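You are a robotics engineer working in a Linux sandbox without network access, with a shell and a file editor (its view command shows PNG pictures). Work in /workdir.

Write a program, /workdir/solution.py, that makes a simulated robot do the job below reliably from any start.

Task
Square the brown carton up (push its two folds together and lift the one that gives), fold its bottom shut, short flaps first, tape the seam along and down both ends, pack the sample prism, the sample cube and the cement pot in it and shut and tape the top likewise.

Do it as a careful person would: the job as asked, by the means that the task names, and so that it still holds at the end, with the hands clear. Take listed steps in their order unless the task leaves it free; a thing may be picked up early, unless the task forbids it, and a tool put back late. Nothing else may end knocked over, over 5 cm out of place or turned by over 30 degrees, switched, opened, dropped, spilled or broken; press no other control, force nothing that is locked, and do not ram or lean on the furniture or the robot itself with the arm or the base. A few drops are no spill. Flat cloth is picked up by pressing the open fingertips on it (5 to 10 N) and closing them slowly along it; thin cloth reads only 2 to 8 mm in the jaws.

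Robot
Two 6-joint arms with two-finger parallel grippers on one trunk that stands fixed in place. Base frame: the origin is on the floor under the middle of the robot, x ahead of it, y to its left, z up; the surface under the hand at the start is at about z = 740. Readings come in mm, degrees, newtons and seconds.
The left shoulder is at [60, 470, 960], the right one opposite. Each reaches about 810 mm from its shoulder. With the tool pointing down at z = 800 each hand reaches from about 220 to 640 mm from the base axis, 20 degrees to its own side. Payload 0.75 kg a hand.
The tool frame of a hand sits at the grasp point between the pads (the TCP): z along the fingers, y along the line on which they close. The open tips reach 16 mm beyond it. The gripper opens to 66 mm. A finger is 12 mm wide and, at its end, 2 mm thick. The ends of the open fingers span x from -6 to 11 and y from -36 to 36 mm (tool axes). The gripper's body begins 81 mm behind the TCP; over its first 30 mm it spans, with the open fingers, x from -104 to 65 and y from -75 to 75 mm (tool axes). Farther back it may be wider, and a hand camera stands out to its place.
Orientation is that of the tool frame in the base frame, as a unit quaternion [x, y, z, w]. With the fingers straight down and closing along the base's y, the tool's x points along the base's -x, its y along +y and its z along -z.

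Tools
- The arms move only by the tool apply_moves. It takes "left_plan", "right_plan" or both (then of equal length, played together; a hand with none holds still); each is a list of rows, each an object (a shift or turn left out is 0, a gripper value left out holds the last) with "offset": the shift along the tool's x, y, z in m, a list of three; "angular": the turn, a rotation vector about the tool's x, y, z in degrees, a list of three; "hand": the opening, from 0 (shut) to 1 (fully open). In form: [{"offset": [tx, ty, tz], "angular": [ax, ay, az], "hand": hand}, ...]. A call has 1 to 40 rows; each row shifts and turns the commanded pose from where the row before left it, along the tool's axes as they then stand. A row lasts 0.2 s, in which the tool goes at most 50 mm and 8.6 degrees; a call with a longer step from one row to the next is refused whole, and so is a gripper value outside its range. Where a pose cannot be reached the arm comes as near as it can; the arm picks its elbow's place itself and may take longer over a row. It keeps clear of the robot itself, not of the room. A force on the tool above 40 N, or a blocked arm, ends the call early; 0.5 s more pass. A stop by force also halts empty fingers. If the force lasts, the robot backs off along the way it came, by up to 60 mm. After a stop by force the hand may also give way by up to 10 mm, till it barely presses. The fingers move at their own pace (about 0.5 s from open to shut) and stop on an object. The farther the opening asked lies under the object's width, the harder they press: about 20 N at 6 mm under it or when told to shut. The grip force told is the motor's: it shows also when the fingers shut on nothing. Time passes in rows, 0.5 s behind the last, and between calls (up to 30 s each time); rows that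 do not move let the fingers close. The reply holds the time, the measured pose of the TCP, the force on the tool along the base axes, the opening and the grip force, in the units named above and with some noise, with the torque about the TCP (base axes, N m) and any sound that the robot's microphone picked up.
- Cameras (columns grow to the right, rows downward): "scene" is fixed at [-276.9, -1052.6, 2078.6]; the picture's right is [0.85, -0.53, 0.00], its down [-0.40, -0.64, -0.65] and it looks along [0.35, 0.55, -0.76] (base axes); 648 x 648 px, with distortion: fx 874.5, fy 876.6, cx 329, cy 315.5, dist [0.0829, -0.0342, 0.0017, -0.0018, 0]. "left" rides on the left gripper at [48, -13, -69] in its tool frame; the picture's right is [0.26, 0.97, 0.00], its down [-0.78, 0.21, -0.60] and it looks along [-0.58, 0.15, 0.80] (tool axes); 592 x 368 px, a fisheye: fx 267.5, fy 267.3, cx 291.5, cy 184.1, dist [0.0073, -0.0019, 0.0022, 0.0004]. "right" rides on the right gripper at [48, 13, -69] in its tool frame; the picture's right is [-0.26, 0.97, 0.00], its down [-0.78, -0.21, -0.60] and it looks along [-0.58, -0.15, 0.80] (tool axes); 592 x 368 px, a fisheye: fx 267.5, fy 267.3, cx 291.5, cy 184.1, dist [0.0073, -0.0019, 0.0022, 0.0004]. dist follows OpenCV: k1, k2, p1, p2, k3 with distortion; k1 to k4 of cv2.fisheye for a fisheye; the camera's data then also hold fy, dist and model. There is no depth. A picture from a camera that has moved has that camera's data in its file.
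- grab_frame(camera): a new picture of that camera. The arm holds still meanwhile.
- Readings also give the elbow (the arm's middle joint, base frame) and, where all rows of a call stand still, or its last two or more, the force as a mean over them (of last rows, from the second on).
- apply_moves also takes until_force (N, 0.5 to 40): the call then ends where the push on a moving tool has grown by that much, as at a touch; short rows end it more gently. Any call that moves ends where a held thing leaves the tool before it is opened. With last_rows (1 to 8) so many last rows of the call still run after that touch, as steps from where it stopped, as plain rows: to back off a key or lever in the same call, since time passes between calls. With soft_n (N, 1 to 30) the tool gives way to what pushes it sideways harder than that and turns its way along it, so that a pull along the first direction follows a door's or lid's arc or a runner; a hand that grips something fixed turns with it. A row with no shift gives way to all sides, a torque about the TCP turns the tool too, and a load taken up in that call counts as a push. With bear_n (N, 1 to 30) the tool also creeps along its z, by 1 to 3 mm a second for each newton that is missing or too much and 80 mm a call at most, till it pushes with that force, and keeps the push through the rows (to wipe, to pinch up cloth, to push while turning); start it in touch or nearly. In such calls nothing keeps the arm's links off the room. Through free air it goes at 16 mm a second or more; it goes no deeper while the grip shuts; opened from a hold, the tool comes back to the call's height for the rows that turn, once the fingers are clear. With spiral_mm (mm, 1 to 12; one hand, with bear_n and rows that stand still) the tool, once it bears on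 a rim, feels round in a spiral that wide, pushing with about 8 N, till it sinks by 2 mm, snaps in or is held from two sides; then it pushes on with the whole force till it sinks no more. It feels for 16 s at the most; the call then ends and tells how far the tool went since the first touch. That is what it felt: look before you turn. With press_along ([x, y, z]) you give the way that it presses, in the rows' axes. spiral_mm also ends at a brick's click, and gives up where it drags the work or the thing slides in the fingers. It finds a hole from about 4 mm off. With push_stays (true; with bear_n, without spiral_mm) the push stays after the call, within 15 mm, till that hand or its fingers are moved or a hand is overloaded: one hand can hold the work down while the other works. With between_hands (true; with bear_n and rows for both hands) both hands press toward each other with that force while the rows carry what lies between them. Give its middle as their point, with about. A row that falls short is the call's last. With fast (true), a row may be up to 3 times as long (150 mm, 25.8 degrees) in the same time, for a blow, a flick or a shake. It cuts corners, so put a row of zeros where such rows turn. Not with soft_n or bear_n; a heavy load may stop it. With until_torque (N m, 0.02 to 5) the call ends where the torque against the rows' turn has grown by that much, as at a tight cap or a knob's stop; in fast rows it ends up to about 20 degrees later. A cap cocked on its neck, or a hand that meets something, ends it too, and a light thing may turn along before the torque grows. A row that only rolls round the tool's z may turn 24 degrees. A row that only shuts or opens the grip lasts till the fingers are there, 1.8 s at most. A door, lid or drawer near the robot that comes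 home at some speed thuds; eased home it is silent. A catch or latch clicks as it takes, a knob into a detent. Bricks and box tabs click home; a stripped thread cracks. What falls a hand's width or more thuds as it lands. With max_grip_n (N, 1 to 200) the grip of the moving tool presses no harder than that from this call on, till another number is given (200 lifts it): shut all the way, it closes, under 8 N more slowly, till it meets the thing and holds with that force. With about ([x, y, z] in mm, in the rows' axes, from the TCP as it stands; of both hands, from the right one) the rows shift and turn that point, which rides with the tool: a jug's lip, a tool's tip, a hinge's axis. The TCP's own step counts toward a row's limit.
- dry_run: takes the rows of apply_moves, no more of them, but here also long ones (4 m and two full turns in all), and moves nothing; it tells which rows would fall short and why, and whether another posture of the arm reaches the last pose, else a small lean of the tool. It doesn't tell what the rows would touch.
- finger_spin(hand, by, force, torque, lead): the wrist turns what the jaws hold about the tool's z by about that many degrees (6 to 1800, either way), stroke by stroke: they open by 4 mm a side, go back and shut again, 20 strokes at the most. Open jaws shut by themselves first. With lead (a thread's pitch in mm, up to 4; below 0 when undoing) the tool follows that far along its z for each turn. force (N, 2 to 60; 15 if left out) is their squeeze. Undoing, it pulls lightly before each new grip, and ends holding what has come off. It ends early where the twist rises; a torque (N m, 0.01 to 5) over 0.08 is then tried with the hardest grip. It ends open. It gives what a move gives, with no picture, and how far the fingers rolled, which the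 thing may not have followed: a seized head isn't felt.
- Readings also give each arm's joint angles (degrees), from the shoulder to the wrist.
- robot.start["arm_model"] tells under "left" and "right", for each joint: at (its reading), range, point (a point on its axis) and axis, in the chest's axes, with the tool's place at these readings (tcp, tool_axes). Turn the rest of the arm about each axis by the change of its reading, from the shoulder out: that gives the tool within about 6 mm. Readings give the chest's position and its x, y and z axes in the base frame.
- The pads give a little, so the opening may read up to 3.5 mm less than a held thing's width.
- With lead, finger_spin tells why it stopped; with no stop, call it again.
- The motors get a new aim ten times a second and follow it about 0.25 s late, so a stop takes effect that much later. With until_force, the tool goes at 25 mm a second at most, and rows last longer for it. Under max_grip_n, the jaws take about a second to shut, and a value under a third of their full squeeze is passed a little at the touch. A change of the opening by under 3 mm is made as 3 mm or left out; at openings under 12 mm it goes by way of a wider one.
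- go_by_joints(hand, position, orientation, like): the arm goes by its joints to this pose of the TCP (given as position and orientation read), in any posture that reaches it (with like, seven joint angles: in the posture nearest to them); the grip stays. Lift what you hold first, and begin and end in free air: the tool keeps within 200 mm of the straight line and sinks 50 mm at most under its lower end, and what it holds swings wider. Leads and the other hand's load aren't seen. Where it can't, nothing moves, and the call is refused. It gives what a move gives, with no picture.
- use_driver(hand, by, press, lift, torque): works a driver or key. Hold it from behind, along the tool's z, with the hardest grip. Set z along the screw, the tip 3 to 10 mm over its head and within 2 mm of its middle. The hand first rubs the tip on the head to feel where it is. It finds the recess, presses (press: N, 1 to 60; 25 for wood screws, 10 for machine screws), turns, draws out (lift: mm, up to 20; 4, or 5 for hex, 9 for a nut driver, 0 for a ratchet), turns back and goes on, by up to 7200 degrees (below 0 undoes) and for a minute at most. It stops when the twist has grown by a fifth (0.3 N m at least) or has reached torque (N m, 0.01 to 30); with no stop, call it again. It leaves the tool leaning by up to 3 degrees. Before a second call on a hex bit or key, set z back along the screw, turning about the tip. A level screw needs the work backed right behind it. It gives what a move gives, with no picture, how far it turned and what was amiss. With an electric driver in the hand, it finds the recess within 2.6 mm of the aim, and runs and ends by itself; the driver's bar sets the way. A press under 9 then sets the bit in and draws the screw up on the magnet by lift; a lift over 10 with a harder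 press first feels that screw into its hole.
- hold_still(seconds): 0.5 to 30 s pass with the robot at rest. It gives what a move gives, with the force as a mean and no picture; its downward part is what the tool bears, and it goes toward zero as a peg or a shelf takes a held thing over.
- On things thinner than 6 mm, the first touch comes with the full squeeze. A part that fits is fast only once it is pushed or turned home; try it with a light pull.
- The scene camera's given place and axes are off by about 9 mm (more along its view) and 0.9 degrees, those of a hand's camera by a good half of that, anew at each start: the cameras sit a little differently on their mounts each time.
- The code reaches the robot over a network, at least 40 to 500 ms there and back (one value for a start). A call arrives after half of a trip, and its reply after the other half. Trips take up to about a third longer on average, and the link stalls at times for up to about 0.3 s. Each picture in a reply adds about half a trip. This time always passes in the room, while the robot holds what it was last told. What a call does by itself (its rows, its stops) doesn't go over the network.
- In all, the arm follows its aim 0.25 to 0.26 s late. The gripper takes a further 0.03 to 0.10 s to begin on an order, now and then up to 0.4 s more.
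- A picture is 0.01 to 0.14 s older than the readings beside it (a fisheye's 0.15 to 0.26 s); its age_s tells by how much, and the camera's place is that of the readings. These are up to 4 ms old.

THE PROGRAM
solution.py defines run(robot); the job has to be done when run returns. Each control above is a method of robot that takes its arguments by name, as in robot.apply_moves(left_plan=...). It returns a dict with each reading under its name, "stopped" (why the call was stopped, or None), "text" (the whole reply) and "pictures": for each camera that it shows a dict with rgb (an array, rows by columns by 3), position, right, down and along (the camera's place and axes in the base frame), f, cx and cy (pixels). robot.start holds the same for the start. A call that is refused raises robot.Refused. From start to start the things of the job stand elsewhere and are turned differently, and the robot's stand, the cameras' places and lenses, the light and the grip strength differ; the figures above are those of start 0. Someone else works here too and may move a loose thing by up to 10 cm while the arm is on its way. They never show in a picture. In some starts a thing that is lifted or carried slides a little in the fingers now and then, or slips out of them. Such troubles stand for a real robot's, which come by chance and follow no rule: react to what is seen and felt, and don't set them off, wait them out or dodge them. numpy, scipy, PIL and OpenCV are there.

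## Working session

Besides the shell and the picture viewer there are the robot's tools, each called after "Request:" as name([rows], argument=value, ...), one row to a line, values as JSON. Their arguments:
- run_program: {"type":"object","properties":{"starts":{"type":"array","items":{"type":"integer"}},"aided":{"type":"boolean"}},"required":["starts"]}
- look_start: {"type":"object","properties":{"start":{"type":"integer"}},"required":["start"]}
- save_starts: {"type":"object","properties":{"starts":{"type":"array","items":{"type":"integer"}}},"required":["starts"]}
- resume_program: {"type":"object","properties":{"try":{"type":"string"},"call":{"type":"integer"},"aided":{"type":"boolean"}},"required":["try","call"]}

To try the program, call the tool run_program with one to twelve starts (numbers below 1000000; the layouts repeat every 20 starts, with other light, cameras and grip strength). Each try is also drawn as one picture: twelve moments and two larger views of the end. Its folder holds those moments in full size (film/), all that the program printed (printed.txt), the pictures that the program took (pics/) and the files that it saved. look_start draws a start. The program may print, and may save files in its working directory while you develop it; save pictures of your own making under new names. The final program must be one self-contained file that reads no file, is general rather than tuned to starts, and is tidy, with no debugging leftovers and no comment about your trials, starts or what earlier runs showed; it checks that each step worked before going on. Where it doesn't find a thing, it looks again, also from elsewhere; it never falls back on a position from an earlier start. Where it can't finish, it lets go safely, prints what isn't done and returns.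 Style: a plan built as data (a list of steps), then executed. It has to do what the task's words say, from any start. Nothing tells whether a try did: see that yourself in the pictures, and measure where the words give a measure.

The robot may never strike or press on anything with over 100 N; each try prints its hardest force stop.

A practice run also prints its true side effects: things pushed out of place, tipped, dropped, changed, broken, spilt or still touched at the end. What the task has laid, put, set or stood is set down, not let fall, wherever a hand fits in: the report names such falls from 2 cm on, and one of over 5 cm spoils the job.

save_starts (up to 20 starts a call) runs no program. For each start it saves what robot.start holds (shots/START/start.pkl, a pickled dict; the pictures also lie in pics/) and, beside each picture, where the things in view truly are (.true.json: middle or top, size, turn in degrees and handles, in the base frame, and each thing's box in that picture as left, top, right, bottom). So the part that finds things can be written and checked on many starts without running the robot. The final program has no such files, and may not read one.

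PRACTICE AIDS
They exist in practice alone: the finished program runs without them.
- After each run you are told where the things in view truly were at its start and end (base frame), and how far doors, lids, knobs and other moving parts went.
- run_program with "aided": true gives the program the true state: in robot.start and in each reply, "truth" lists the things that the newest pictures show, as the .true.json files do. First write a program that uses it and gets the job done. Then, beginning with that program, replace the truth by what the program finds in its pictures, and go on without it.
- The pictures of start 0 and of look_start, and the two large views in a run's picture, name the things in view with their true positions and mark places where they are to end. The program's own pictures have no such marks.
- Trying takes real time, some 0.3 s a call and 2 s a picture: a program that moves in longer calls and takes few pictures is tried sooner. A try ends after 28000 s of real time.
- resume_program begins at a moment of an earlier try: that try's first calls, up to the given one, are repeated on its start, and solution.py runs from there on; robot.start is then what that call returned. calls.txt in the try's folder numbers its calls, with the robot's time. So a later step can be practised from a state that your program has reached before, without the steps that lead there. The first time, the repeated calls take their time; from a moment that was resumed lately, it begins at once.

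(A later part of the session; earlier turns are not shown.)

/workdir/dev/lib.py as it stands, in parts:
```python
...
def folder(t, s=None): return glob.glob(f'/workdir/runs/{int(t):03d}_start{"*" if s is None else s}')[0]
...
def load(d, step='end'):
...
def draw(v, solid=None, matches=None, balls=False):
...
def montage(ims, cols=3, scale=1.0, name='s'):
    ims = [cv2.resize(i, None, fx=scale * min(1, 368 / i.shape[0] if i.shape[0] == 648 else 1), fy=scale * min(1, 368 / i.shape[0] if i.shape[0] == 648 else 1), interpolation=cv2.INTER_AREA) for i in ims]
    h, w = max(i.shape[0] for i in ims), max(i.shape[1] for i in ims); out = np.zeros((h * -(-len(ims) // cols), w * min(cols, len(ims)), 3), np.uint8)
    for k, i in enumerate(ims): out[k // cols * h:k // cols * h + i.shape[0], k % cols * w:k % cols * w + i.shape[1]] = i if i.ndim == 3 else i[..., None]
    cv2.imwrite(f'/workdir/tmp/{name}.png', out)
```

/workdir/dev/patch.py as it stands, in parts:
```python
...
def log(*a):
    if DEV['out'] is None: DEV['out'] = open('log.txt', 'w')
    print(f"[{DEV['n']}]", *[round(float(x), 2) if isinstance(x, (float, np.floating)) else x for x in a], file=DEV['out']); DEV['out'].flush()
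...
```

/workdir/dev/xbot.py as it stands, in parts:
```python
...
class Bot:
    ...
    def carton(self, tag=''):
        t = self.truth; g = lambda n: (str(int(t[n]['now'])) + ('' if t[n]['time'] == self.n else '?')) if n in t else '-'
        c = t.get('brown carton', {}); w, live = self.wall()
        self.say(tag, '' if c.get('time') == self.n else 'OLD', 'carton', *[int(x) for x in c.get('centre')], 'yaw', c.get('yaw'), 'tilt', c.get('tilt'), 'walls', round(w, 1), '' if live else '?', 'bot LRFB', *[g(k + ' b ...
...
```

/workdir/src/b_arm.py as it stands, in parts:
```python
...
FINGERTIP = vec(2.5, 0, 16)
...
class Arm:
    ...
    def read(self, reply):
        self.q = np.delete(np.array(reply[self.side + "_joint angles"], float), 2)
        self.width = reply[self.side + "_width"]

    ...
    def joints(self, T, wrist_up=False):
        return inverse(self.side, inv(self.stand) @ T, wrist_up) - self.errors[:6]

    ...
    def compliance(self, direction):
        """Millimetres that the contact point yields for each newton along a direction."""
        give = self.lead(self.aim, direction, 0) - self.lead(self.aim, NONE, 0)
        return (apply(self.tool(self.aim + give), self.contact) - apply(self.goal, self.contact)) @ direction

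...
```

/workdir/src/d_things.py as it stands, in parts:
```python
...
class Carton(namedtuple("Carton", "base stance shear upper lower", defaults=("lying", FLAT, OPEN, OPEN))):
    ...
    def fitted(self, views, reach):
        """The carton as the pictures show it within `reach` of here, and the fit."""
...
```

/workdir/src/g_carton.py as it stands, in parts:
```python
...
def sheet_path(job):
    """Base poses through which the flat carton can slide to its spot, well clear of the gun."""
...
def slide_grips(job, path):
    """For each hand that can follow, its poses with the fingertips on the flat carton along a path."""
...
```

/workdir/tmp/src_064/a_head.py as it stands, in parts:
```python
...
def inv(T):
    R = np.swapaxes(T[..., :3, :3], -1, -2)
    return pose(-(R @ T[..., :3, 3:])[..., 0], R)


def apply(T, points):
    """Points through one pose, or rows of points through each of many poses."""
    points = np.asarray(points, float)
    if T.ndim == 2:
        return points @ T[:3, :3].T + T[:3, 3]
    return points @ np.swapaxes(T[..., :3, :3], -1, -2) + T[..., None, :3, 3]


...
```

Request:
run_program(starts=[0,1,2,4,6,7], aided=true)

```text
start 0: the program ran to its end; ended at 790 s after 567 calls; force stops 0; side effects: none; picture: runs/079_start0/film.png
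truly, at the start (base frame, mm): brown carton middle [299.0, -120.0, 742.0], turned -108.0 degrees; sample prism middle [467.0, 183.0, 760.0], turned -58.0 degrees; brown carton inside top [252.0, -104.0, 828.0], turned -108.0 degrees; sample cube middle [293.0, 56.0, 765.0], turned 89.0 degrees; cement pot middle [257.0, 182.0, 763.0], turned 11.0 degrees; brown carton back top flap middle [339.0, -312.0, 752.0], turned to 0.0 degrees (shut 90.0, open 0.0); brown carton front top flap middle [393.0, -151.0, 742.0], turned to 0.0 degrees (shut 90.0, open 0.0); brown carton left top flap middle [400.0, -116.0, 749.0], turned to 0.0 degrees (shut 90.0, open 0.0); brown carton back wall middle [246.0, -281.0, 752.0], turned to 178.0 degrees (shut 90.0, open 0.0); brown carton right top flap middle [325.0, -344.0, 745.0], turned to -0.0 degrees (shut 90.0, open 0.0); brown carton left wall middle [310.0, -86.0, 749.0], turned to 2.0 degrees (shut 90.0, open 0.0); leaflet middle [604.0, -163.0, 873.0], turned -86.0 degrees; brown carton right wall middle [235.0, -315.0, 745.0], turned to 2.0 degrees (shut 90.0, open 0.0); brown carton back bottom flap middle [152.0, -250.0, 752.0], turned to 0.0 degrees (shut 90.0, open 0.0); brown carton front bottom flap middle [205.0, -89.0, 742.0], turned to 0.0 degrees (shut 90.0, open 0.0); brown carton left bottom flap middle [220.0, -57.0, 749.0], turned to 0.0 degrees (shut 90.0, open 0.0)
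truly, at the end (base frame, mm): brown carton middle [251.0, -130.0, 881.0], turned -88.0 degrees; sample prism middle [467.0, 183.0, 760.0], turned -58.0 degrees; brown carton inside top [337.0, -127.0, 931.0], turned -88.0 degrees; sample cube middle [376.0, 312.0, 765.0], turned 154.0 degrees; cement pot middle [285.0, 272.0, 763.0], turned -2.0 degrees; brown carton left wall middle [334.0, -8.0, 881.0], turned to 87.9 degrees (shut 90.0, open 0.0); brown carton right wall middle [341.0, -252.0, 881.0], turned to 87.9 degrees (shut 90.0, open 0.0); brown carton right top flap middle [341.0, -252.0, 787.0], turned to 0.0 degrees (shut 90.0, open 0.0); brown carton left top flap middle [334.0, -8.0, 787.0], turned to 0.0 degrees (shut 90.0, open 0.0); brown carton left bottom flap middle [334.0, -52.0, 933.0], turned to 90.3 degrees (shut 90.0, open 0.0); brown carton right bottom flap middle [341.0, -209.0, 933.0], turned to 90.1 degrees (shut 90.0, open 0.0); brown carton back wall middle [424.0, -131.0, 881.0], turned to 92.1 degrees (shut 90.0, open 0.0); brown carton front bottom flap middle [294.0, -128.0, 937.0], turned to 90.3 degrees (shut 90.0, open 0.0); brown carton back bottom flap middle [381.0, -132.0, 937.0], turned to 89.8 degrees (shut 90.0, open 0.0); brown carton back top flap middle [424.0, -131.0, 783.0], turned to 0.5 degrees (shut 90.0, open 0.0); brown carton front top flap middle [251.0, -130.0, 783.0], turned to 0.3 degrees (shut 90.0, open 0.0)
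truly, parts that move: brown carton back top flap turns from 90 (shut) to 0 (open) degrees: 0 at the start, -1.2 to 0.9 on the way, 0.5 at the end; brown carton front top flap turns from 90 (shut) to 0 (open) degrees: 0 at the start, 0 to 2.9 on the way, 0.3 at the end; brown carton left top flap turns from 90 (shut) to 0 (open) degrees: 0 at the start, 0 to 0 on the way, 0 at the end; brown carton back wall turns from 90 (shut) to 0 (open) degrees: 178 at the start, 45 to 178 on the way, 92.1 at the end; brown carton right top flap turns from 90 (shut) to 0 (open) degrees: -0 at the start, -0 to 0.1 on the way, 0 at the end; brown carton left wall turns from 90 (shut) to 0 (open) degrees: 2 at the start, 2 to 135 on the way, 87.9 at the end; brown carton right wall turns from 90 (shut) to 0 (open) degrees: 2 at the start, 2 to 135 on the way, 87.9 at the end; brown carton back bottom flap turns from 90 (shut) to 0 (open) degrees: 0 at the start, -1.6 to 90.3 on the way, 89.8 at the end
, (-85, 95), 5, 0, (352, 915), goal)
    ~~~~~~~~~~~~~~~~~~^^^^^^^^^^^^^^^^^^^^^^^^^^^^^^^^^^^^^^^^^^^^^^^^^
  File "solution.py", line 1694, in turn_between_hands
    job.measure_carton(*SIDES)
    ~~~~~~~~~~~~~~~~~~^^^^^^^^
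  File "solution.py", line 1212, in measure_carton
    raise Trouble("the carton is not to be seen as expected")
<run_path>.Trouble: the carton is not to be seen as expected

start 1: the program ran to its end; ended at 1475 s after 918 calls; force stops 0; side effects: none; picture: runs/079_start1/film.png
truly, at the start (base frame, mm): brown carton middle [403.0, -170.0, 742.0], turned -65.0 degrees; sample prism middle [548.0, 182.0, 760.0], turned 73.0 degrees; brown carton inside top [358.0, -191.0, 828.0], turned -65.0 degrees; sample cube middle [441.0, 40.0, 765.0], turned 98.0 degrees; cement pot middle [378.0, 191.0, 763.0], turned 21.0 degrees; brown carton left wall middle [388.0, -138.0, 749.0], turned to 2.0 degrees (shut 90.0, open 0.0); brown carton back wall middle [474.0, -324.0, 752.0], turned to 178.0 degrees (shut 90.0, open 0.0); brown carton front bottom flap middle [313.0, -212.0, 742.0], turned to 0.0 degrees (shut 90.0, open 0.0); brown carton left bottom flap middle [302.0, -178.0, 749.0], turned to 0.0 degrees (shut 90.0, open 0.0); brown carton back bottom flap middle [384.0, -366.0, 752.0], turned to 0.0 degrees (shut 90.0, open 0.0); brown carton right wall middle [489.0, -356.0, 745.0], turned to 2.0 degrees (shut 90.0, open 0.0); brown carton front top flap middle [493.0, -129.0, 742.0], turned to 0.0 degrees (shut 90.0, open 0.0); brown carton left top flap middle [474.0, -98.0, 749.0], turned to 0.0 degrees (shut 90.0, open 0.0); brown carton back top flap middle [564.0, -283.0, 752.0], turned to 0.0 degrees (shut 90.0, open 0.0); brown carton right bottom flap middle [403.0, -396.0, 745.0], turned to -0.0 degrees (shut 90.0, open 0.0); brown carton right top flap middle [575.0, -316.0, 745.0], turned to -0.0 degrees (shut 90.0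, open 0.0)
truly, at the end (base frame, mm): brown carton middle [419.0, -81.0, 797.0], turned -89.0 degrees; brown carton right top flap middle [332.0, -164.0, 849.0], turned to 90.1 degrees (shut 90.0, open 0.0)
truly, parts that move: brown carton left wall turns from 90 (shut) to 0 (open) degrees: 2 at the start, 2 to 135 on the way, 87.7 at the end; brown carton back wall turns from 90 (shut) to 0 (open) degrees: 178 at the start, 45 to 178 on the way, 92.3 at the end; brown carton front bottom flap turns from 90 (shut) to 0 (open) degrees: 0 at the start, -1.9 to 90.3 on the way, 90 at the end; brown carton left bottom flap turns from 90 (shut) to 0 (open) degrees: 0 at the start, 0 to 159.7 on the way, 89.7 at the end; brown carton back bottom flap turns from 90 (shut) to 0 (open) degrees: 0 at the start, -1.8 to 90.3 on the way, 90 at the end; brown carton right wall turns from 90 (shut) to 0 (open) degrees: 2 at the start, 2 to 135 on the way, 87.7 at the end; brown carton front top flap turns from 90 (shut) to 0 (open) degrees: 0 at the start, -0.4 to 90.9 on the way, 90.1 at the end; brown carton left top flap turns from 90 (shut) to 0 (open) degrees: 0 at the start, 0 to 114.3 on the way, 90 at the end

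start 2: the program ran to its end; ended at 348 s after 220 calls; force stops 1, the hardest at 48 N; side effects: sp carton back is still touched; picture: runs/079_start2/film.png
truly, at the start (base frame, mm): brown carton middle [282.0, -102.0, 742.0], turned -107.0 degrees; sample prism middle [474.0, 245.0, 760.0], turned 47.0 degrees; brown carton inside top [234.0, -88.0, 828.0], turned -107.0 degrees; sample cube middle [303.0, 107.0, 765.0], turned -111.0 degrees; cement pot middle [248.0, 230.0, 763.0], turned 139.0 degrees; brown carton left top flap middle [383.0, -95.0, 749.0], turned to 0.0 degrees (shut 90.0, open 0.0); brown carton left wall middle [292.0, -68.0, 749.0], turned to 2.0 degrees (shut 90.0, open 0.0); brown carton front top flap middle [376.0, -130.0, 742.0], turned to 0.0 degrees (shut 90.0, open 0.0); brown carton left bottom flap middle [201.0, -41.0, 749.0], turned to 0.0 degrees (shut 90.0, open 0.0); brown carton front bottom flap middle [187.0, -74.0, 742.0], turned to 0.0 degrees (shut 90.0, open 0.0); brown carton back top flap middle [328.0, -293.0, 752.0], turned to 0.0 degrees (shut 90.0, open 0.0); brown carton back wall middle [233.0, -265.0, 752.0], turned to 178.0 degrees (shut 90.0, open 0.0); brown carton right top flap middle [314.0, -325.0, 745.0], turned to -0.0 degrees (shut 90.0, open 0.0); brown carton right wall middle [223.0, -299.0, 745.0], turned to 2.0 degrees (shut 90.0, open 0.0); brown carton back bottom flap middle [139.0, -237.0, 752.0], turned to 0.0 degrees (shut 90.0, open 0.0); leaflet middle [683.0, -131.0, 873.0], turned -82.0 degrees
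truly, at the end (base frame, mm): brown carton middle [282.0, -102.0, 744.0], turned -107.0 degrees; sample prism middle [474.0, 245.0, 760.0], turned 47.0 degrees; brown carton inside top [234.0, -89.0, 831.0], turned -107.0 degrees; cement pot middle [248.0, 230.0, 763.0], turned 139.0 degrees; brown carton back wall middle [233.0, -265.0, 751.0], turned to 178.0 degrees (shut 90.0, open 0.0); brown carton left wall middle [292.0, -68.0, 751.0], turned to 2.0 degrees (shut 90.0, open 0.0); brown carton right wall middle [223.0, -299.0, 743.0], turned to 2.0 degrees (shut 90.0, open 0.0); brown carton back top flap middle [328.0, -293.0, 751.0], turned to 0.0 degrees (shut 90.0, open 0.0); brown carton right top flap middle [314.0, -326.0, 743.0], turned to 0.1 degrees (shut 90.0, open 0.0); brown carton left top flap middle [383.0, -96.0, 751.0], turned to 0.0 degrees (shut 90.0, open 0.0); brown carton left bottom flap middle [201.0, -41.0, 751.0], turned to 0.0 degrees (shut 90.0, open 0.0); brown carton front top flap middle [377.0, -130.0, 744.0], turned to 0.1 degrees (shut 90.0, open 0.0); brown carton front bottom flap middle [187.0, -74.0, 744.0], turned to -0.0 degrees (shut 90.0, open 0.0); brown carton back bottom flap middle [138.0, -237.0, 751.0], turned to 0.0 degrees (shut 90.0, open 0.0); blue tape gun middle [359.0, -544.0, 769.0], turned 38.0 degrees; leaflet middle [683.0, -131.0, 873.0], turned -82.0 degrees
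truly, parts that move: brown carton left top flap turns from 90 (shut) to 0 (open) degrees: 0 at the start, 0 to 0 on the way, 0 at the end; brown carton left wall turns from 90 (shut) to 0 (open) degrees: 2 at the start, 2 to 2 on the way, 2 at the end; brown carton front top flap turns from 90 (shut) to 0 (open) degrees: 0 at the start, 0 to 0.1 on the way, 0.1 at the end; brown carton left bottom flap turns from 90 (shut) to 0 (open) degrees: 0 at the start, 0 to 0 on the way, 0 at the end; brown carton front bottom flap turns from 90 (shut) to 0 (open) degrees: 0 at the start, 0 to 0 on the way, -0 at the end; brown carton back top flap turns from 90 (shut) to 0 (open) degrees: 0 at the start, 0 to 0 on the way, 0 at the end; brown carton back wall turns from 90 (shut) to 0 (open) degrees: 178 at the start, 178 to 178 on the way, 178 at the end; brown carton right top flap turns from 90 (shut) to 0 (open) degrees: -0 at the start, -0 to 0.1 on the way, 0.1 at the end
* rest for side, path in paths.items()}, dict.fromkeys(legs, opening))
    ~~~~~~~~~^^^^^^^^^^^^^^^^^^^^^^^^^^^^^^^^^^^^^^^^^^^^^^^^^^^^^^^^^^^^^^^^^^^^^^^^^^^^^^^^^^^^^^^^^^^^^^^^^^^
  File "solution.py", line 386, in play
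    raise Trouble(fault.split(";")[0])
<run_path>.Trouble: stopped in row 3 (right hand): the force on the tool passed its limit at 48 N (the readings are from after the stop)

start 4: the program ran to its end; ended at 289 s after 192 calls; force stops 0; side effects: none; picture: runs/079_start4/film.png
truly, at the start (base frame, mm): brown carton middle [393.0, -97.0, 742.0], turned -65.0 degrees; sample prism middle [533.0, 240.0, 760.0], turned 53.0 degrees; brown carton inside top [348.0, -118.0, 828.0], turned -65.0 degrees; sample cube middle [423.0, 108.0, 765.0], turned 70.0 degrees; cement pot middle [389.0, 239.0, 763.0], turned 21.0 degrees; brown carton left wall middle [378.0, -65.0, 749.0], turned to 2.0 degrees (shut 90.0, open 0.0); brown carton front bottom flap middle [304.0, -139.0, 742.0], turned to 0.0 degrees (shut 90.0, open 0.0); brown carton left bottom flap middle [292.0, -105.0, 749.0], turned to 0.0 degrees (shut 90.0, open 0.0); brown carton back wall middle [465.0, -251.0, 752.0], turned to 178.0 degrees (shut 90.0, open 0.0); brown carton back bottom flap middle [375.0, -293.0, 752.0], turned to 0.0 degrees (shut 90.0, open 0.0); brown carton front top flap middle [483.0, -56.0, 742.0], turned to 0.0 degrees (shut 90.0, open 0.0); brown carton left top flap middle [465.0, -25.0, 749.0], turned to 0.0 degrees (shut 90.0, open 0.0); brown carton right wall middle [480.0, -283.0, 745.0], turned to 2.0 degrees (shut 90.0, open 0.0); brown carton back top flap middle [554.0, -210.0, 752.0], turned to 0.0 degrees (shut 90.0, open 0.0); brown carton right bottom flap middle [393.0, -323.0, 745.0], turned to -0.0 degrees (shut 90.0, open 0.0); brown carton right top flap middle [566.0, -243.0, 745.0], turned to -0.0 degrees (shut 90.0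, open 0.0)
truly, at the end (base frame, mm): brown carton middle [393.0, -97.0, 742.0], turned -65.0 degrees; sample prism middle [520.0, 248.0, 760.0], turned 54.0 degrees; brown carton inside top [348.0, -118.0, 828.0], turned -65.0 degrees; sample cube middle [420.0, 118.0, 765.0], turned 38.0 degrees; cement pot middle [386.0, 270.0, 763.0], turned 5.0 degrees; brown carton left top flap middle [465.0, -25.0, 749.0], turned to 0.0 degrees (shut 90.0, open 0.0); brown carton front top flap middle [483.0, -56.0, 742.0], turned to 0.0 degrees (shut 90.0, open 0.0); brown carton left wall middle [378.0, -65.0, 749.0], turned to 2.0 degrees (shut 90.0, open 0.0); brown carton left bottom flap middle [292.0, -105.0, 749.0], turned to 0.0 degrees (shut 90.0, open 0.0); brown carton front bottom flap middle [304.0, -139.0, 742.0], turned to 0.0 degrees (shut 90.0, open 0.0); brown carton back top flap middle [554.0, -210.0, 752.0], turned to 0.0 degrees (shut 90.0, open 0.0); brown carton back wall middle [465.0, -251.0, 752.0], turned to 178.0 degrees (shut 90.0, open 0.0); brown carton right top flap middle [566.0, -243.0, 745.0], turned to -0.0 degrees (shut 90.0, open 0.0); brown carton right wall middle [480.0, -283.0, 745.0], turned to 2.0 degrees (shut 90.0, open 0.0); brown carton back bottom flap middle [375.0, -293.0, 752.0], turned to 0.0 degrees (shut 90.0, open 0.0); blue tape gun middle [483.0, -516.0, 769.0], turned 20.0 degrees
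truly, parts that move: brown carton left wall turns from 90 (shut) to 0 (open) degrees: 2 at the start, 2 to 2 on the way, 2 at the end; brown carton front bottom flap turns from 90 (shut) to 0 (open) degrees: 0 at the start, 0 to 0 on the way, 0 at the end; brown carton left bottom flap turns from 90 (shut) to 0 (open) degrees: 0 at the start, 0 to 0 on the way, 0 at the end; brown carton back wall turns from 90 (shut) to 0 (open) degrees: 178 at the start, 178 to 178 on the way, 178 at the end; brown carton back bottom flap turns from 90 (shut) to 0 (open) degrees: 0 at the start, 0 to 0 on the way, 0 at the end; brown carton front top flap turns from 90 (shut) to 0 (open) degrees: 0 at the start, 0 to 0 on the way, 0 at the end; brown carton left top flap turns from 90 (shut) to 0 (open) degrees: 0 at the start, 0 to 0 on the way, 0 at the end; brown carton right wall turns from 90 (shut) to 0 (open) degrees: 2 at the start, 2 to 2 on the way, 2 at the end
ne 428, in move
    self.play({side: path[1:] + path[-1:] * rest for side, path in paths.items()}, dict.fromkeys(legs, opening))
    ~~~~~~~~~^^^^^^^^^^^^^^^^^^^^^^^^^^^^^^^^^^^^^^^^^^^^^^^^^^^^^^^^^^^^^^^^^^^^^^^^^^^^^^^^^^^^^^^^^^^^^^^^^^^
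  File "solution.py", line 386, in play
    raise Trouble(fault.split(";")[0])
<run_path>.Trouble: stopped in row 7 (left hand): the held thing left the tool

start 6: the program ran to its end; ended at 1308 s after 887 calls; force stops 0; side effects: none; picture: runs/079_start6/film.png
truly, at the start (base frame, mm): brown carton middle [404.0, -76.0, 742.0], turned -120.0 degrees; sample prism middle [505.0, 213.0, 760.0], turned 64.0 degrees; brown carton inside top [360.0, -51.0, 828.0], turned -120.0 degrees; sample cube middle [389.0, 176.0, 765.0], turned -130.0 degrees; cement pot middle [250.0, 143.0, 763.0], turned 170.0 degrees; brown carton left bottom flap middle [339.0, 2.0, 749.0], turned to 0.0 degrees (shut 90.0, open 0.0); brown carton back bottom flap middle [233.0, -174.0, 752.0], turned to 0.0 degrees (shut 90.0, open 0.0); brown carton front bottom flap middle [318.0, -26.0, 742.0], turned to 0.0 degrees (shut 90.0, open 0.0); brown carton left wall middle [421.0, -45.0, 749.0], turned to 2.0 degrees (shut 90.0, open 0.0); brown carton back wall middle [319.0, -223.0, 752.0], turned to 178.0 degrees (shut 90.0, open 0.0); brown carton right bottom flap middle [219.0, -206.0, 745.0], turned to -0.0 degrees (shut 90.0, open 0.0); brown carton right wall middle [302.0, -254.0, 745.0], turned to 2.0 degrees (shut 90.0, open 0.0); brown carton back top flap middle [405.0, -272.0, 752.0], turned to 0.0 degrees (shut 90.0, open 0.0); brown carton left top flap middle [503.0, -92.0, 749.0], turned to 0.0 degrees (shut 90.0, open 0.0); brown carton front top flap middle [489.0, -125.0, 742.0], turned to 0.0 degrees (shut 90.0, open 0.0); brown carton right top flap middle [384.0, -301.0, 745.0], turned to -0.0 degrees (shut 90.0, open 0.0)
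truly, at the end (base frame, mm): brown carton middle [405.0, -76.0, 797.0], turned -92.0 degrees; blue tape gun middle [355.0, -468.0, 769.0], turned -3.0 degrees
truly, parts that move: brown carton left bottom flap turns from 90 (shut) to 0 (open) degrees: 0 at the start, 0 to 160.1 on the way, 89.7 at the end; brown carton back bottom flap turns from 90 (shut) to 0 (open) degrees: 0 at the start, 0 to 90.3 on the way, 90 at the end; brown carton front bottom flap turns from 90 (shut) to 0 (open) degrees: 0 at the start, 0 to 90.3 on the way, 90 at the end; brown carton left wall turns from 90 (shut) to 0 (open) degrees: 2 at the start, 2 to 135 on the way, 87.8 at the end; brown carton back wall turns from 90 (shut) to 0 (open) degrees: 178 at the start, 45 to 178 on the way, 92.2 at the end; brown carton right bottom flap turns from 90 (shut) to 0 (open) degrees: -0 at the start, -0 to 158.2 on the way, 89.7 at the end; brown carton right wall turns from 90 (shut) to 0 (open) degrees: 2 at the start, 2 to 135 on the way, 87.8 at the end; brown carton back top flap turns from 90 (shut) to 0 (open) degrees: 0 at the start, -1.6 to 90.3 on the way, 90.3 at the end

start 7: the program ran to its end; ended at 439 s after 263 calls; force stops 0; side effects: none; picture: runs/079_start7/film.png
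truly, at the start (base frame, mm): brown carton middle [307.0, -143.0, 742.0], turned -81.0 degrees; sample prism middle [466.0, 32.0, 760.0], turned -65.0 degrees; brown carton inside top [258.0, -151.0, 828.0], turned -81.0 degrees; sample cube middle [611.0, 36.0, 765.0], turned -141.0 degrees; cement pot middle [461.0, 192.0, 763.0], turned -106.0 degrees; brown carton left top flap middle [395.0, -93.0, 749.0], turned to 0.0 degrees (shut 90.0, open 0.0); brown carton left wall middle [301.0, -108.0, 749.0], turned to 2.0 degrees (shut 90.0, open 0.0); brown carton left bottom flap middle [208.0, -124.0, 749.0], turned to 0.0 degrees (shut 90.0, open 0.0); brown carton front bottom flap middle [209.0, -159.0, 742.0], turned to 0.0 degrees (shut 90.0, open 0.0); brown carton front top flap middle [404.0, -127.0, 742.0], turned to 0.0 degrees (shut 90.0, open 0.0); brown carton back wall middle [334.0, -311.0, 752.0], turned to 178.0 degrees (shut 90.0, open 0.0); brown carton back bottom flap middle [236.0, -327.0, 752.0], turned to 0.0 degrees (shut 90.0, open 0.0); brown carton back top flap middle [432.0, -295.0, 752.0], turned to 0.0 degrees (shut 90.0, open 0.0)
truly, at the end (base frame, mm): brown carton middle [328.0, 17.0, 742.0], turned -91.0 degrees; sample prism middle [313.0, 250.0, 760.0], turned 5.0 degrees; brown carton inside top [278.0, 18.0, 829.0], turned -91.0 degrees; sample cube middle [520.0, 107.0, 765.0], turned -140.0 degrees; cement pot middle [461.0, 192.0, 763.0], turned -106.0 degrees; brown carton back top flap middle [424.0, -135.0, 823.0], turned to 0.2 degrees (shut 90.0, open 0.0); brown carton back wall middle [326.0, -134.0, 823.0], turned to 152.8 degrees (shut 90.0, open 0.0); brown carton left top flap middle [423.0, 61.0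, 784.0], turned to 0.3 degrees (shut 90.0, open 0.0); brown carton left wall middle [328.0, 62.0, 784.0], turned to 27.2 degrees (shut 90.0, open 0.0); brown carton back bottom flap middle [227.0, -133.0, 823.0], turned to 0.1 degrees (shut 90.0, open 0.0); brown carton right wall middle [325.0, -179.0, 781.0], turned to 27.2 degrees (shut 90.0, open 0.0); brown carton front top flap middle [426.0, 16.0, 742.0], turned to 0.0 degrees (shut 90.0, open 0.0); brown carton left bottom flap middle [233.0, 64.0, 784.0], turned to 0.3 degrees (shut 90.0, open 0.0); brown carton right bottom flap middle [230.0, -178.0, 781.0], turned to 0.6 degrees (shut 90.0, open 0.0); brown carton front bottom flap middle [229.0, 18.0, 742.0], turned to -0.1 degrees (shut 90.0, open 0.0); leaflet middle [726.0, -328.0, 873.0], turned -102.0 degrees
truly, parts that move: brown carton left top flap turns from 90 (shut) to 0 (open) degrees: 0 at the start, 0 to 0.3 on the way, 0.3 at the end; brown carton left wall turns from 90 (shut) to 0 (open) degrees: 2 at the start, 2 to 87.1 on the way, 27.2 at the end; brown carton left bottom flap turns from 90 (shut) to 0 (open) degrees: 0 at the start, 0 to 0.3 on the way, 0.3 at the end; brown carton front bottom flap turns from 90 (shut) to 0 (open) degrees: 0 at the start, -0.1 to 0 on the way, -0.1 at the end; brown carton front top flap turns from 90 (shut) to 0 (open) degrees: 0 at the start, 0 to 0 on the way, 0 at the end; brown carton back wall turns from 90 (shut) to 0 (open) degrees: 178 at the start, 92.9 to 178 on the way, 152.8 at the end; brown carton back bottom flap turns from 90 (shut) to 0 (open) degrees: 0 at the start, 0 to 0.1 on the way, 0.1 at the end; brown carton back top flap turns from 90 (shut) to 0 (open) degrees: 0 at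 the start, 0 to 0.2 on the way, 0.2 at the end
_up
    job.look_round_carton()
    ~~~~~~~~~~~~~~~~~~~~~^^
  File "solution.py", line 1223, in look_round_carton
    return self.measure_carton(*sides, guesses=guesses)
           ~~~~~~~~~~~~~~~~~~~^^^^^^^^^^^^^^^^^^^^^^^^^
  File "solution.py", line 1212, in measure_carton
    raise Trouble("the carton is not to be seen as expected")
<run_path>.Trouble: the carton is not to be seen as expected
```

```bash
cd /workdir; cat > dev/s <<'EOF'
#!/bin/bash
# dev/s TRY : per start, the last step, troubles and sounds
for d in $(ls -dv /workdir/runs/$(printf %03d $1)_start*); do
  echo "$(basename $d): $(grep '=====' $d/log.txt | tail -1 | cut -c1-60) | $(tail -1 $d/log.txt)"
  grep -E "TROUBLE|Trouble:|Error|stopped'|thud" $d/log.txt | cut -c1-${W:-170} | head -${N:-8} | sed 's/^/     /'
done
EOF
chmod +x dev/s; dev/s 79
```

```text
079_start0: [534] ===== turn upright clock 761 cpu 59 | [555] end clock 789 cpu 62
     [555] TROUBLE the carton is not to be seen as expected
     <run_path>.Trouble: the carton is not to be seen as expected
079_start1: [916] ===== hands clear clock 1470 cpu 82 | [918] end clock 1475 cpu 82
079_start2: [188] ===== square clock 323 cpu 28 | [205] end clock 347 cpu 29
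     [203]   ! {'stopped': 'stopped in row 3 (right hand): the force on the tool passed its limit at 48 N (the readings are from after the stop); the commande'}
     [205] TROUBLE stopped in row 3 (right hand): the force on the tool passed its limit at 48 N (the readings are from after the stop)
     <run_path>.Trouble: stopped in row 3 (right hand): the force on the tool passed its limit at 48 N (the readings are from after the stop)
079_start4: [137] ===== make room clock 210 cpu 29 | [192] end clock 289 cpu 31
     [191]   ! {'stopped': 'stopped in row 7 (left hand): the held thing left the tool; the commanded pose is now the measured one'}
     [192] TROUBLE stopped in row 7 (left hand): the held thing left the tool
     <run_path>.Trouble: stopped in row 7 (left hand): the held thing left the tool
079_start6: [875] ===== hands clear clock 1302 cpu 76 | [878] end clock 1307 cpu 76
079_start7: [195] ===== square clock 337 cpu 29 | [254] end clock 438 cpu 34
     [237]   ! {'heard': 'thud'}
     [254] TROUBLE the carton is not to be seen as expected
     <run_path>.Trouble: the carton is not to be seen as expected
```

```bash
cd /workdir; W=180 dev/l 79 0 "turn upright" | head -12; echo; W=180 dev/l 79 2 "make room" | grep -v candidate | head -24; echo;  W=180 dev/l 79 4 "make room" | grep -v candidate | head -20; echo; W=180 dev/l 79 7 "square" | head -24
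```

```text
[534] ===== turn upright clock 761 cpu 59
[549] carton bottom up [ 336.31 -133.94] -90.03 shear 88 [90 90 90 90] (18, 'lr', 123, 0.59) front wall [ 250. -131. 882.] | true [251, -130, 881] yaw -88 87.9 90 90 89 90
[549] carton bottom up [ 336.31 -133.94] -90.03 shear 88 [90 90 90 90] (130, 'lr', 123, 0.59) front wall [ 250. -131. 882.] | true [251, -130, 881] yaw -88 87.9 90 90 89 90
[555] carton bottom up [ 336.77 -132.16] -90.47 shear 88 [90 90 90 90] (18, 'lr', 99, 0.57) front wall [ 250. -128. 882.] | true [251, -130, 881] yaw -88 87.9 90 90 89 90
[555] carton bottom up [ 336.77 -132.16] -90.47 shear 88 [90 90 90 90] (130, 'lr', 99, 0.57) front wall [ 250. -128. 882.] | true [251, -130, 881] yaw -88 87.9 90 90 89 90
[555] TROUBLE the carton is not to be seen as expected
[555] Traceback (most recent call last):
<run_path>.Trouble: the carton is not to be seen as expected
[555] end clock 789 cpu 62

[159] ===== make room clock 275 cpu 28
[159] aside sample cube [340. 280.] -34.16
[164] seen sample cube [298.12 108.6 ] 69.37 (39, 0.7) | true [303, 107, 765] yaw -111 tilt 0
[170] seen sample cube [297.63 108.72] 69.51 (33, 0.59) | true [303, 107, 765] yaw -111 tilt 0
[174] held sample cube [297.51 110.02 841.87] width 49.8 | true [302, 108, 841] yaw -111 tilt 0
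[187] seen sample cube [339.71 279.28] 55.2 (39, 0.7) | true [346, 276, 765] yaw -125 tilt 0
[188] ===== square clock 323 cpu 28
[201] carton lying [279.66 -99.47] -106.26 shear 2.2 [0 0 0 0] (18, 'lr', 91, 0.91) front wall [280. -99. 742.] | true [282, -102, 742] yaw -107 tilt 0 2 0 None 0 0
[203] ! {'stopped': 'stopped in row 3 (right hand): the force on the tool passed its limit at 48 N (the readings are from after the stop); the commande'}
[205] TROUBLE stopped in row 3 (right hand): the force on the tool passed its limit at 48 N (the readings are from after the stop)
[205] Traceback (most recent call last):
<run_path>.Trouble: stopped in row 3 (right hand): the force on the tool passed its limit at 48 N (the readings are from after the stop)
[205] end clock 347 cpu 29

[137] ===== make room clock 210 cpu 29
[142] seen sample prism [535.69 239.9 ] 53.34 (74, 0.68) | true [533, 240, 760] yaw 53 tilt 0
[150] seen sample prism [521.76 247.63] 54.57 (66, 0.67) | true [520, 248, 760] yaw 54 tilt 0
[150] aside cement pot [390. 270.] -31.22
[154] seen cement pot [390.68 238.05] -14.78 (31, 1) | true [389, 239, 763] yaw 21 tilt 0
[158] seen cement pot [390.86 238.57] -26.52 (26, 0.93) | true [389, 239, 763] yaw 21 tilt 0
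[165] held cement pot [390.06 239.9 839.78] width 52.5 | true [387, 239, 841] yaw 21 tilt 0
[176] seen cement pot [388.43 269.32] -37.5 (28, 1) | true [386, 270, 763] yaw 5 tilt 0
[176] aside sample cube [540. 120.] -36.1
[180] seen sample cube [424.96 105.84] 68.82 (35, 0.65) | true [423, 108, 765] yaw 70 tilt 0
[186] seen sample cube [425.82 106.21] 69.09 (37, 0.67) | true [423, 108, 765] yaw 70 tilt 0
[191] ! {'stopped': 'stopped in row 7 (left hand): the held thing left the tool; the commanded pose is now the measured one'}
[192] TROUBLE stopped in row 7 (left hand): the held thing left the tool
[192] Traceback (most recent call last):
<run_path>.Trouble: stopped in row 7 (left hand): the held thing left the tool
[192] end clock 289 cpu 31

[195] ===== square clock 337 cpu 29
[207] carton lying [ 314.65 -141.02] -80.85 shear 2.2 [0 0 0 0] (18, 'lr', 231, 0.9) front wall [ 315. -141. 742.] | true [307, -143, 742] yaw -81 tilt 0 2 0 0? 0 0
[216] carton lying [ 337.46 -140.54] -91 shear 2.2 [0 0 0 0] (18, 'lr', 304, 0.98) front wall [ 337. -141. 742.] | true [330, -143, 742] yaw -91 tilt 0 2 0 0? 0 0
[224] carton lying [ 337.38 -141.18] -90.99 shear 2.2 [0 0 0 0] (18, 'lr', 346, 1) front wall [ 337. -141. 742.] | true [330, -143, 742] yaw -91 tilt 0 2 0 0 0 0
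[232] squeeze 10.2 [-119.17 -2.83 1.95] [289.82 -1.11 9.79]
[233] raised 20 miss -5.13 [-119.21 -3. 1.19] [279.48 -1.99 63. ] 21
[234] raised 40 miss -4 [-120.28 -3.86 -0.42] [250. -2.79 112.58] 40.2
[235] raised 78 miss -1.31 [-120.35 -4.26 -0.47] [157.6 -2.69 170.08] 77.5
[237] ! {'heard': 'thud'}
[247] carton lying [ 336.26 -144.16] -89.38 shear 76.27 [ 0 0 0 -2] (18, 'lr', 72, 0.19) front wall [ 336. -144. 742.] | true [328, 17, 742] yaw -91 tilt 0 27.2 0 0 0 0
[247] carton lying [334.07 -93.95] -91.04 shear 78.4 [2 0 0 1] (130, 'lr', 57, 0.18) front wall [334. -94. 742.] | true [328, 17, 742] yaw -91 tilt 0 27.2 0 0 0 0
[254] carton lying [ 336.32 -143.98] -89.46 shear 77.89 [ 0 0 0 -1] (18, 'lr', 110, 0.35) front wall [ 336. -144. 742.] | true [328, 17, 742] yaw -91 tilt 0 27.2 0 0 0 0
[254] carton lying [385.36 -61. ] -87.95 shear 76.2 [0 2 0 0] (130, 'lr', 29, 0.11) front wall [385. -61. 742.] | true [328, 17, 742] yaw -91 tilt 0 27.2 0 0 0 0
[254] TROUBLE the carton is not to be seen as expected
[254] Traceback (most recent call last):
<run_path>.Trouble: the carton is not to be seen as expected
[254] end clock 438 cpu 34
```

```bash
cd /workdir; W=180 dev/l 79 0 "calibrate" | grep -E "agreement|carton " | cut -c1-200 | tail -22 | awk 'NR%2==1'; cat > /tmp/v.py <<'EOF'
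exec(open('/workdir/dev/lib.py').read())
job, views = load(folder(79, 0))
vs = views[-3:]
c, found = job.carton.fitted(vs, 18)
print([(len(m.uv)) for m in found.matches])
montage([draw(v, c.solid, m) for v, m in zip(vs, found.matches)], 3)
EOF
python3 /tmp/v.py; cat src/c_vision.py | sed -n 95,235p
```

```text
[274] carton lying [ 331.58 -139.29] -91.26 shear 75.39 [ 0 0 -4 6] (18, 'lr', 150, 0.6) front wall [ 332. -139. 742.] | true [335, -136, 742] yaw -91 tilt 0 OLD3 76.1 0 0 0 0
[289] carton lying [ 332.91 -137.72] -91.44 shear 73.54 [ 0 0 -3 4] (18, 'lr', 115, 0.67) front wall [ 333. -138. 742.] | true [335, -136, 742] yaw -91 tilt 0 OLD18 76.1 0 0 0 0
[295] carton lying [ 335.5 -137.38] -90.53 shear 75.18 [ 0 -1 1 4] (18, 'lr', 108, 0.61) front wall [ 336. -137. 742.] | true [335, -136, 742] yaw -91 tilt 0 76.1 0 0 0 0
[307] carton bottom up [ 335.43 -131.13] -88.07 shear 87.52 [-2 1 1 -1] (18, 'lr', 346, 0.8) front wall [ 249. -130. 882.] | true [253, -127, 881] yaw -88 87.8 0 0 0 0
[320] carton bottom up [ 334.92 -132.44] -88.78 shear 87.87 [1 1 1 7] (130, 'lr', 143, 0.7) front wall [ 248. -131. 882.] | true [253, -127, 881] yaw -88 87.8 0 0 0 0
[372] carton bottom up [ 334.33 -131.06] -90.63 shear 88 [90 90 90 90] (18, 'r', 163, 0.83) front wall [ 248. -127. 882.] | true [250, -125, 881] yaw -90 87.7 86 90 90 90
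[446] carton bottom up [ 331.61 -135.94] -89.9 shear 88 [90 90 90 90] (18, 'l', 81, 0.75) front wall [ 245. -133. 882.] | true [248, -130, 881] yaw -89 87.8 90 90 90 90
[534] carton bottom up [ 332.79 -133.71] -88.01 shear 88 [90 90 90 90] (18, 'lr', 237, 0.77) front wall [ 246. -134. 882.] | true [251, -130, 881] yaw -88 87.9 90 90 89 90
[549] carton bottom up [ 336.31 -133.94] -90.03 shear 88 [90 90 90 90] (18, 'lr', 123, 0.59) front wall [ 250. -131. 882.] | true [251, -130, 881] yaw -88 87.9 90 90 89 90
[555] carton bottom up [ 336.77 -132.16] -90.47 shear 88 [90 90 90 90] (18, 'lr', 99, 0.57) front wall [ 250. -128. 882.] | true [251, -130, 881] yaw -88 87.9 90 90 89 90
[555] TROUBLE the carton is not to be seen as expected
[96, 17, 25]
        self.frames, self.halves, self.tints = np.array(frames), np.array(halves, float), np.array(tints)

    def __add__(self, other):
        return Solid([*self.frames, *other.frames], [*self.halves, *other.halves], [*self.tints, *other.tints])

    def at(self, T):
        return Solid(T @ self.frames, self.halves, self.tints)

    def bounds(self, T):
        """The box round this solid when it is at T."""
        reach = (np.abs(self.frames[:, :3, :3]) @ self.halves[..., None])[..., 0]
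        low, high = (self.frames[:, :3, 3] - reach).min(0), (self.frames[:, :3, 3] + reach).max(0)
        return T @ pose((low + high) / 2), (high - low) / 2

    def points(self, box, local):
        return np.einsum("nij,nj->ni", self.frames[box, :3, :3], local * self.halves[box]) + self.frames[box, :3, 3]

    def edge_points(self, step):
        """Points along the boxes' edges: each one's box, its place there (from -1 to 1) and its edge's axis."""
        found = []
        for box, half in enumerate(self.halves):
            for axis in range(3):
                count = int(2 * half[axis] / step + 0.4)
                along = (np.arange(count) + 0.5) / max(count, 1) * 2 - 1
                for corner in itertools.product((-1, 1), repeat=2):
                    local = np.insert(np.tile(vec(*corner), (count, 1)), axis, along, axis=1)
                    found.append(np.column_stack([[box] * count, local, [axis] * count]))
        found = np.vstack(found)
        return found[:, 0].astype(int), found[:, 1:4], found[:, 4].astype(int)

    def cast(self, origin, rays):
        """Distance to, and number of, the first box that each ray meets."""
        R = self.frames[:, :3, :3]
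        start = np.einsum("bij,bi->bj", R, origin - self.frames[:, :3, 3])[:, None]
        way = rays @ R + 1e-12
        a, b = (-self.halves[:, None] - start) / way, (self.halves[:, None] - start) / way
        enter, leave = np.minimum(a, b).max(2), np.maximum(a, b).min(2)
        enter = np.where((enter <= leave) & (enter > 0), enter, np.inf)
        return enter.min(0), enter.argmin(0)


def block(centre, half, tint, yaw=0):
    return Solid([level(*centre, yaw)], [half], [tint])


def drum(centre, radius, half_height, tint, strips=12):
    half = (radius * cosd(90 / strips) * 1.004, radius * sind(90 / strips) * 1.004, half_height)
    return Solid([level(*centre, 180 * i / strips) for i in range(strips)], [half] * strips, [tint] * strips)


Outline = namedtuple("Outline", "box local uv normal")


def pick(outline, which):
    return Outline(*(field[which] for field in outline))


def outline_in(view, solid, step=8):
    """The edge points at which a tint ends in the picture (of grey things, all in sight), with their normals."""
    box, local, axis = solid.edge_points(step)
    points = solid.points(box, local)
    uv = view.project(points)
    tangent = unit(view.project(points + solid.frames[box, :3, axis]) - uv)
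    line = Outline(box, local, uv, np.column_stack([-tangent[:, 1], tangent[:, 0]]))
    depth, origin = norm(points - view.T[:3, 3]), view.T[:3, 3]
    keep = view.sees(points) & (solid.cast(origin, unit(points - origin))[0] > depth - 1) & (solid.tints[box] != "")
    line = pick(line, keep)

    def own(pixels):
        distance, hit = solid.cast(origin, view.rays(line.uv + pixels * line.normal))
        return np.isfinite(distance) & (solid.tints[hit] == solid.tints[line.box])

    ahead, behind = ~own(0.2) & ~own(4) & own(-2), ~own(-0.2) & ~own(-4) & own(2)
    line.normal[behind] *= -1
    return pick(line, (ahead ^ behind) | (solid.tints[line.box] == "grey"))


def steps_across(view, solid, line, uv, width):
    """How much each outline point's tint falls across pixels uv (..., points, 2); 0 by the dark robot."""
    fall = np.zeros(uv.shape[:-1])
    for tint in set(solid.tints[line.box]):
        own = solid.tints[line.box] == tint
        inner, outer = (uv[..., own, :] + s * width * line.normal[own] for s in (-1, 1))
        step = view.sample(tint, inner) - view.sample(tint, outer)
        if tint == "grey":
            step = 2 * np.abs(step)
        lit = view.sample("light", uv[..., own, :] + (width + 2) * line.normal[own]) > 0.36
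        fall[..., own] = step * (lit | (tint in ("orange", "blue", "red")))
    return fall * view.framed(uv)


def match_edges(view, solid, reach, step=8):
    """The outline points that have an edge within reach, moved onto it; and how many were sought."""
    line = outline_in(view, solid, step)
    offsets = span(reach + 0.5, 0.5)
    fall = steps_across(view, solid, line, line.uv + offsets[:, None, None] * line.normal, 1.5)
    best = np.argmax(fall * (1 - 0.3 * np.abs(offsets) / reach)[:, None], 0)
    inner = np.clip(best, 1, len(offsets) - 2)
    a, b, c = (fall[inner + k, np.arange(len(best))] for k in (-1, 0, 1))
    offset = offsets[inner] + 0.5 * np.clip((a - c) / (2 * (a - 2 * b + c) - 1e-9), -1, 1)
    found = (b > 0.05) & (a > 0) & (c > 0) & (best == inner)
    sought = view.sample("light", line.uv + 3.5 * line.normal) > 0.36
    return pick(line._replace(uv=line.uv + offset[:, None] * line.normal), found), int((found | sought).sum())


def sweep(views, solid, moves, spacing=0):
    """Of many rigid moves of a solid, `spacing` apart, the one that lays its outline best on the pictures."""
    score = np.zeros(len(moves))
    for view in views:
        width = max(3.5, 0.8 * spacing * view.focal[0] / norm(solid.frames[:, :3, 3].mean(0) - view.T[:3, 3]))
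        line = outline_in(view, solid)
        line = pick(line, slice(None, None, 1 + len(line.box) // 90))
        uv = view.project(apply(moves, solid.points(line.box, line.local)))
        score += np.clip(steps_across(view, solid, line, uv, width), -0.05, 0.13).sum(1)
    return moves[np.argmax(score)]


Fit = namedtuple("Fit", "x share count matches")


def fit(views, shape, sigma, reaches=(9, 6, 4, 3), step=8):
    """The parameters x that lay shape(x) on the pictures' edges, and the share of its outline that then fits."""
    x, sigma = np.zeros(len(sigma)), np.asarray(sigma, float)

    def misses(x):
        solid = shape(x)
        return np.concatenate([((view.project(solid.points(m.box, m.local)) - m.uv) * m.normal).sum(1)
                               for view, m in zip(views, matches)])

    for reach in reaches:
        matches, sought = zip(*(match_edges(view, shape(x), reach, step) for view in views))
        x = robust_fit(misses, x, sigma, max(1.0, reach / 3))
    count = int((np.abs(misses(x)) < 1.6).sum())
    return Fit(x, count / max(sum(sought), 1), count, matches)


class TopView:
    """Pictures laid flat on a level plane: rows run along x, columns along y."""

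    def __init__(self, x_range, y_range, cell):
        self.cell, self.xs, self.ys = cell, np.arange(*x_range, cell), np.arange(*y_range, cell)
```

View /workdir/tmp/s.png

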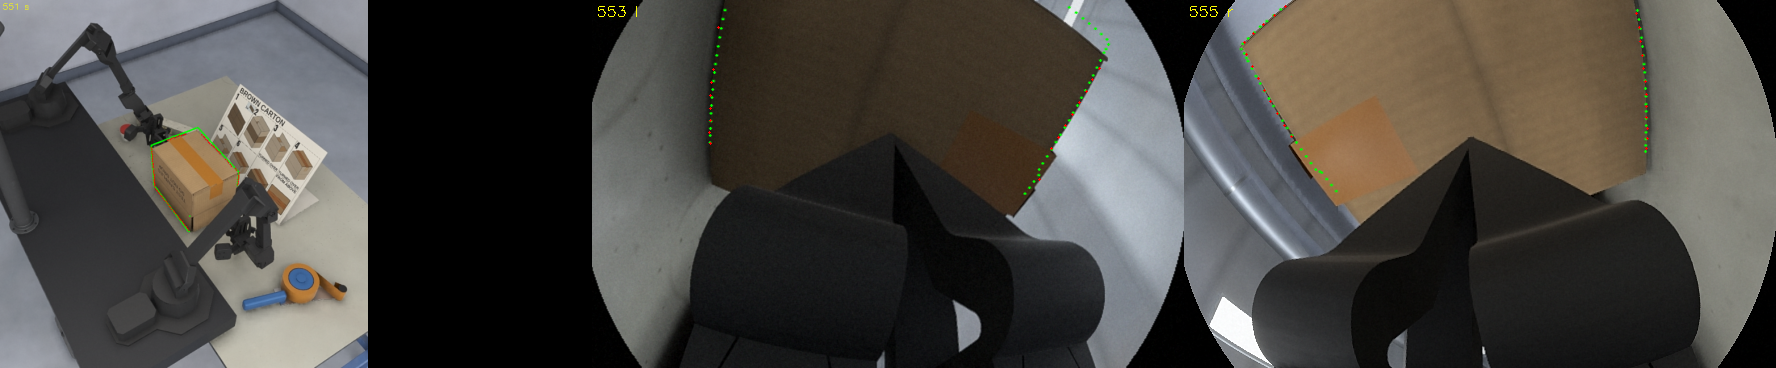

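```bash
cd /workdir; cat > /tmp/v.py <<'EOF'
exec(open('/workdir/dev/lib.py').read())
job, views = load(folder(79, 2))
path = sheet_path(job); g = slide_grips(job, path)
for s, P in g.items():
    a = job.arms[s]; T = P[0]
    print(s, 'tip goal', apply(T, FINGERTIP), 'dip', np.degrees(np.arcsin(-T[2,2])), 'q', a.joints(T), 'now', a.q, a.tip, 'errors', a.errors)
    a.aim = a.joints(T); print('compl', a.compliance(-Z))
print(job.edges, job.carton.base[:3,3])
print(apply(inv(job.carton.base), job.right.tip))
EOF
python3 /tmp/v.py; tail -12 runs/079_start2/calls.txt; grep agreement runs/079_start2/log.txt | cut -c1-400
```

```text
left tip goal [303.46 -17.87 750.  ] dip 88.00000000000006 q [63.92 51.53 64.65  0.2  59.46  5.81] now [64.2 51.  65.3  0.1 59.4  5.9] [300.6  -17.28 751.97] errors [-0.37  0.65 -0.19 -0.21  2.36 -3.54 -0.38  1.47 -0.95 -0.38 -0.26  0.02 -7.88  1.8   8.3  -0.32  0.65  0.22]
compl 1.6513435752228816
right tip goal [ 265.65 -272.47  750.  ] dip 88.00000000000006 q [ 45.63  17.81 135.43  -5.08  24.5    2.73] now [ 46.   16.4 135.4  -5.4  25.8   3.3] [ 265.17 -271.16  756.98] errors [ -1.25  -0.23   0.64   4.42  -0.05   2.42   0.91  -1.7    6.09   0.14   0.02  -0.08 -12.55   0.28  18.06   0.36  -0.18   0.15]
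compl 0.44273045906606967
(np.int64(192), np.int64(404)) [279.66 -99.47 740.  ]
[168.88  34.17  16.98]
194 333.6 s apply_moves
195 335.2 s go_by_joints
196 336.9 s go_by_joints
197 337.3 s grab_frame
198 338.9 s hold_still
199 339.3 s grab_frame
200 340.8 s hold_still
201 341.2 s grab_frame
202 343.6 s apply_moves
203 345.4 s apply_moves
204 346.5 s go_by_joints
205 347.6 s go_by_joints
[130] agreement 0.43 0.97 24 errors [-0.37  0.65 -0.19 -0.21  2.36 -3.54 -0.38  1.47 -0.95 -0.38 -0.26  0.02 -7.88  1.8   8.3  -0.32  0.65  0.22] [ -1.25  -0.23   0.64   4.42  -0.05   2.42   0.91  -1.7    6.09   0.14   0.02  -0.08 -12.55   0.28  18.06   0.36  -0.18   0.15] [ -2.18  -0.45   2.28  -0.47  -0.16   0.32 -18.6   -9.76  -1.25]
```

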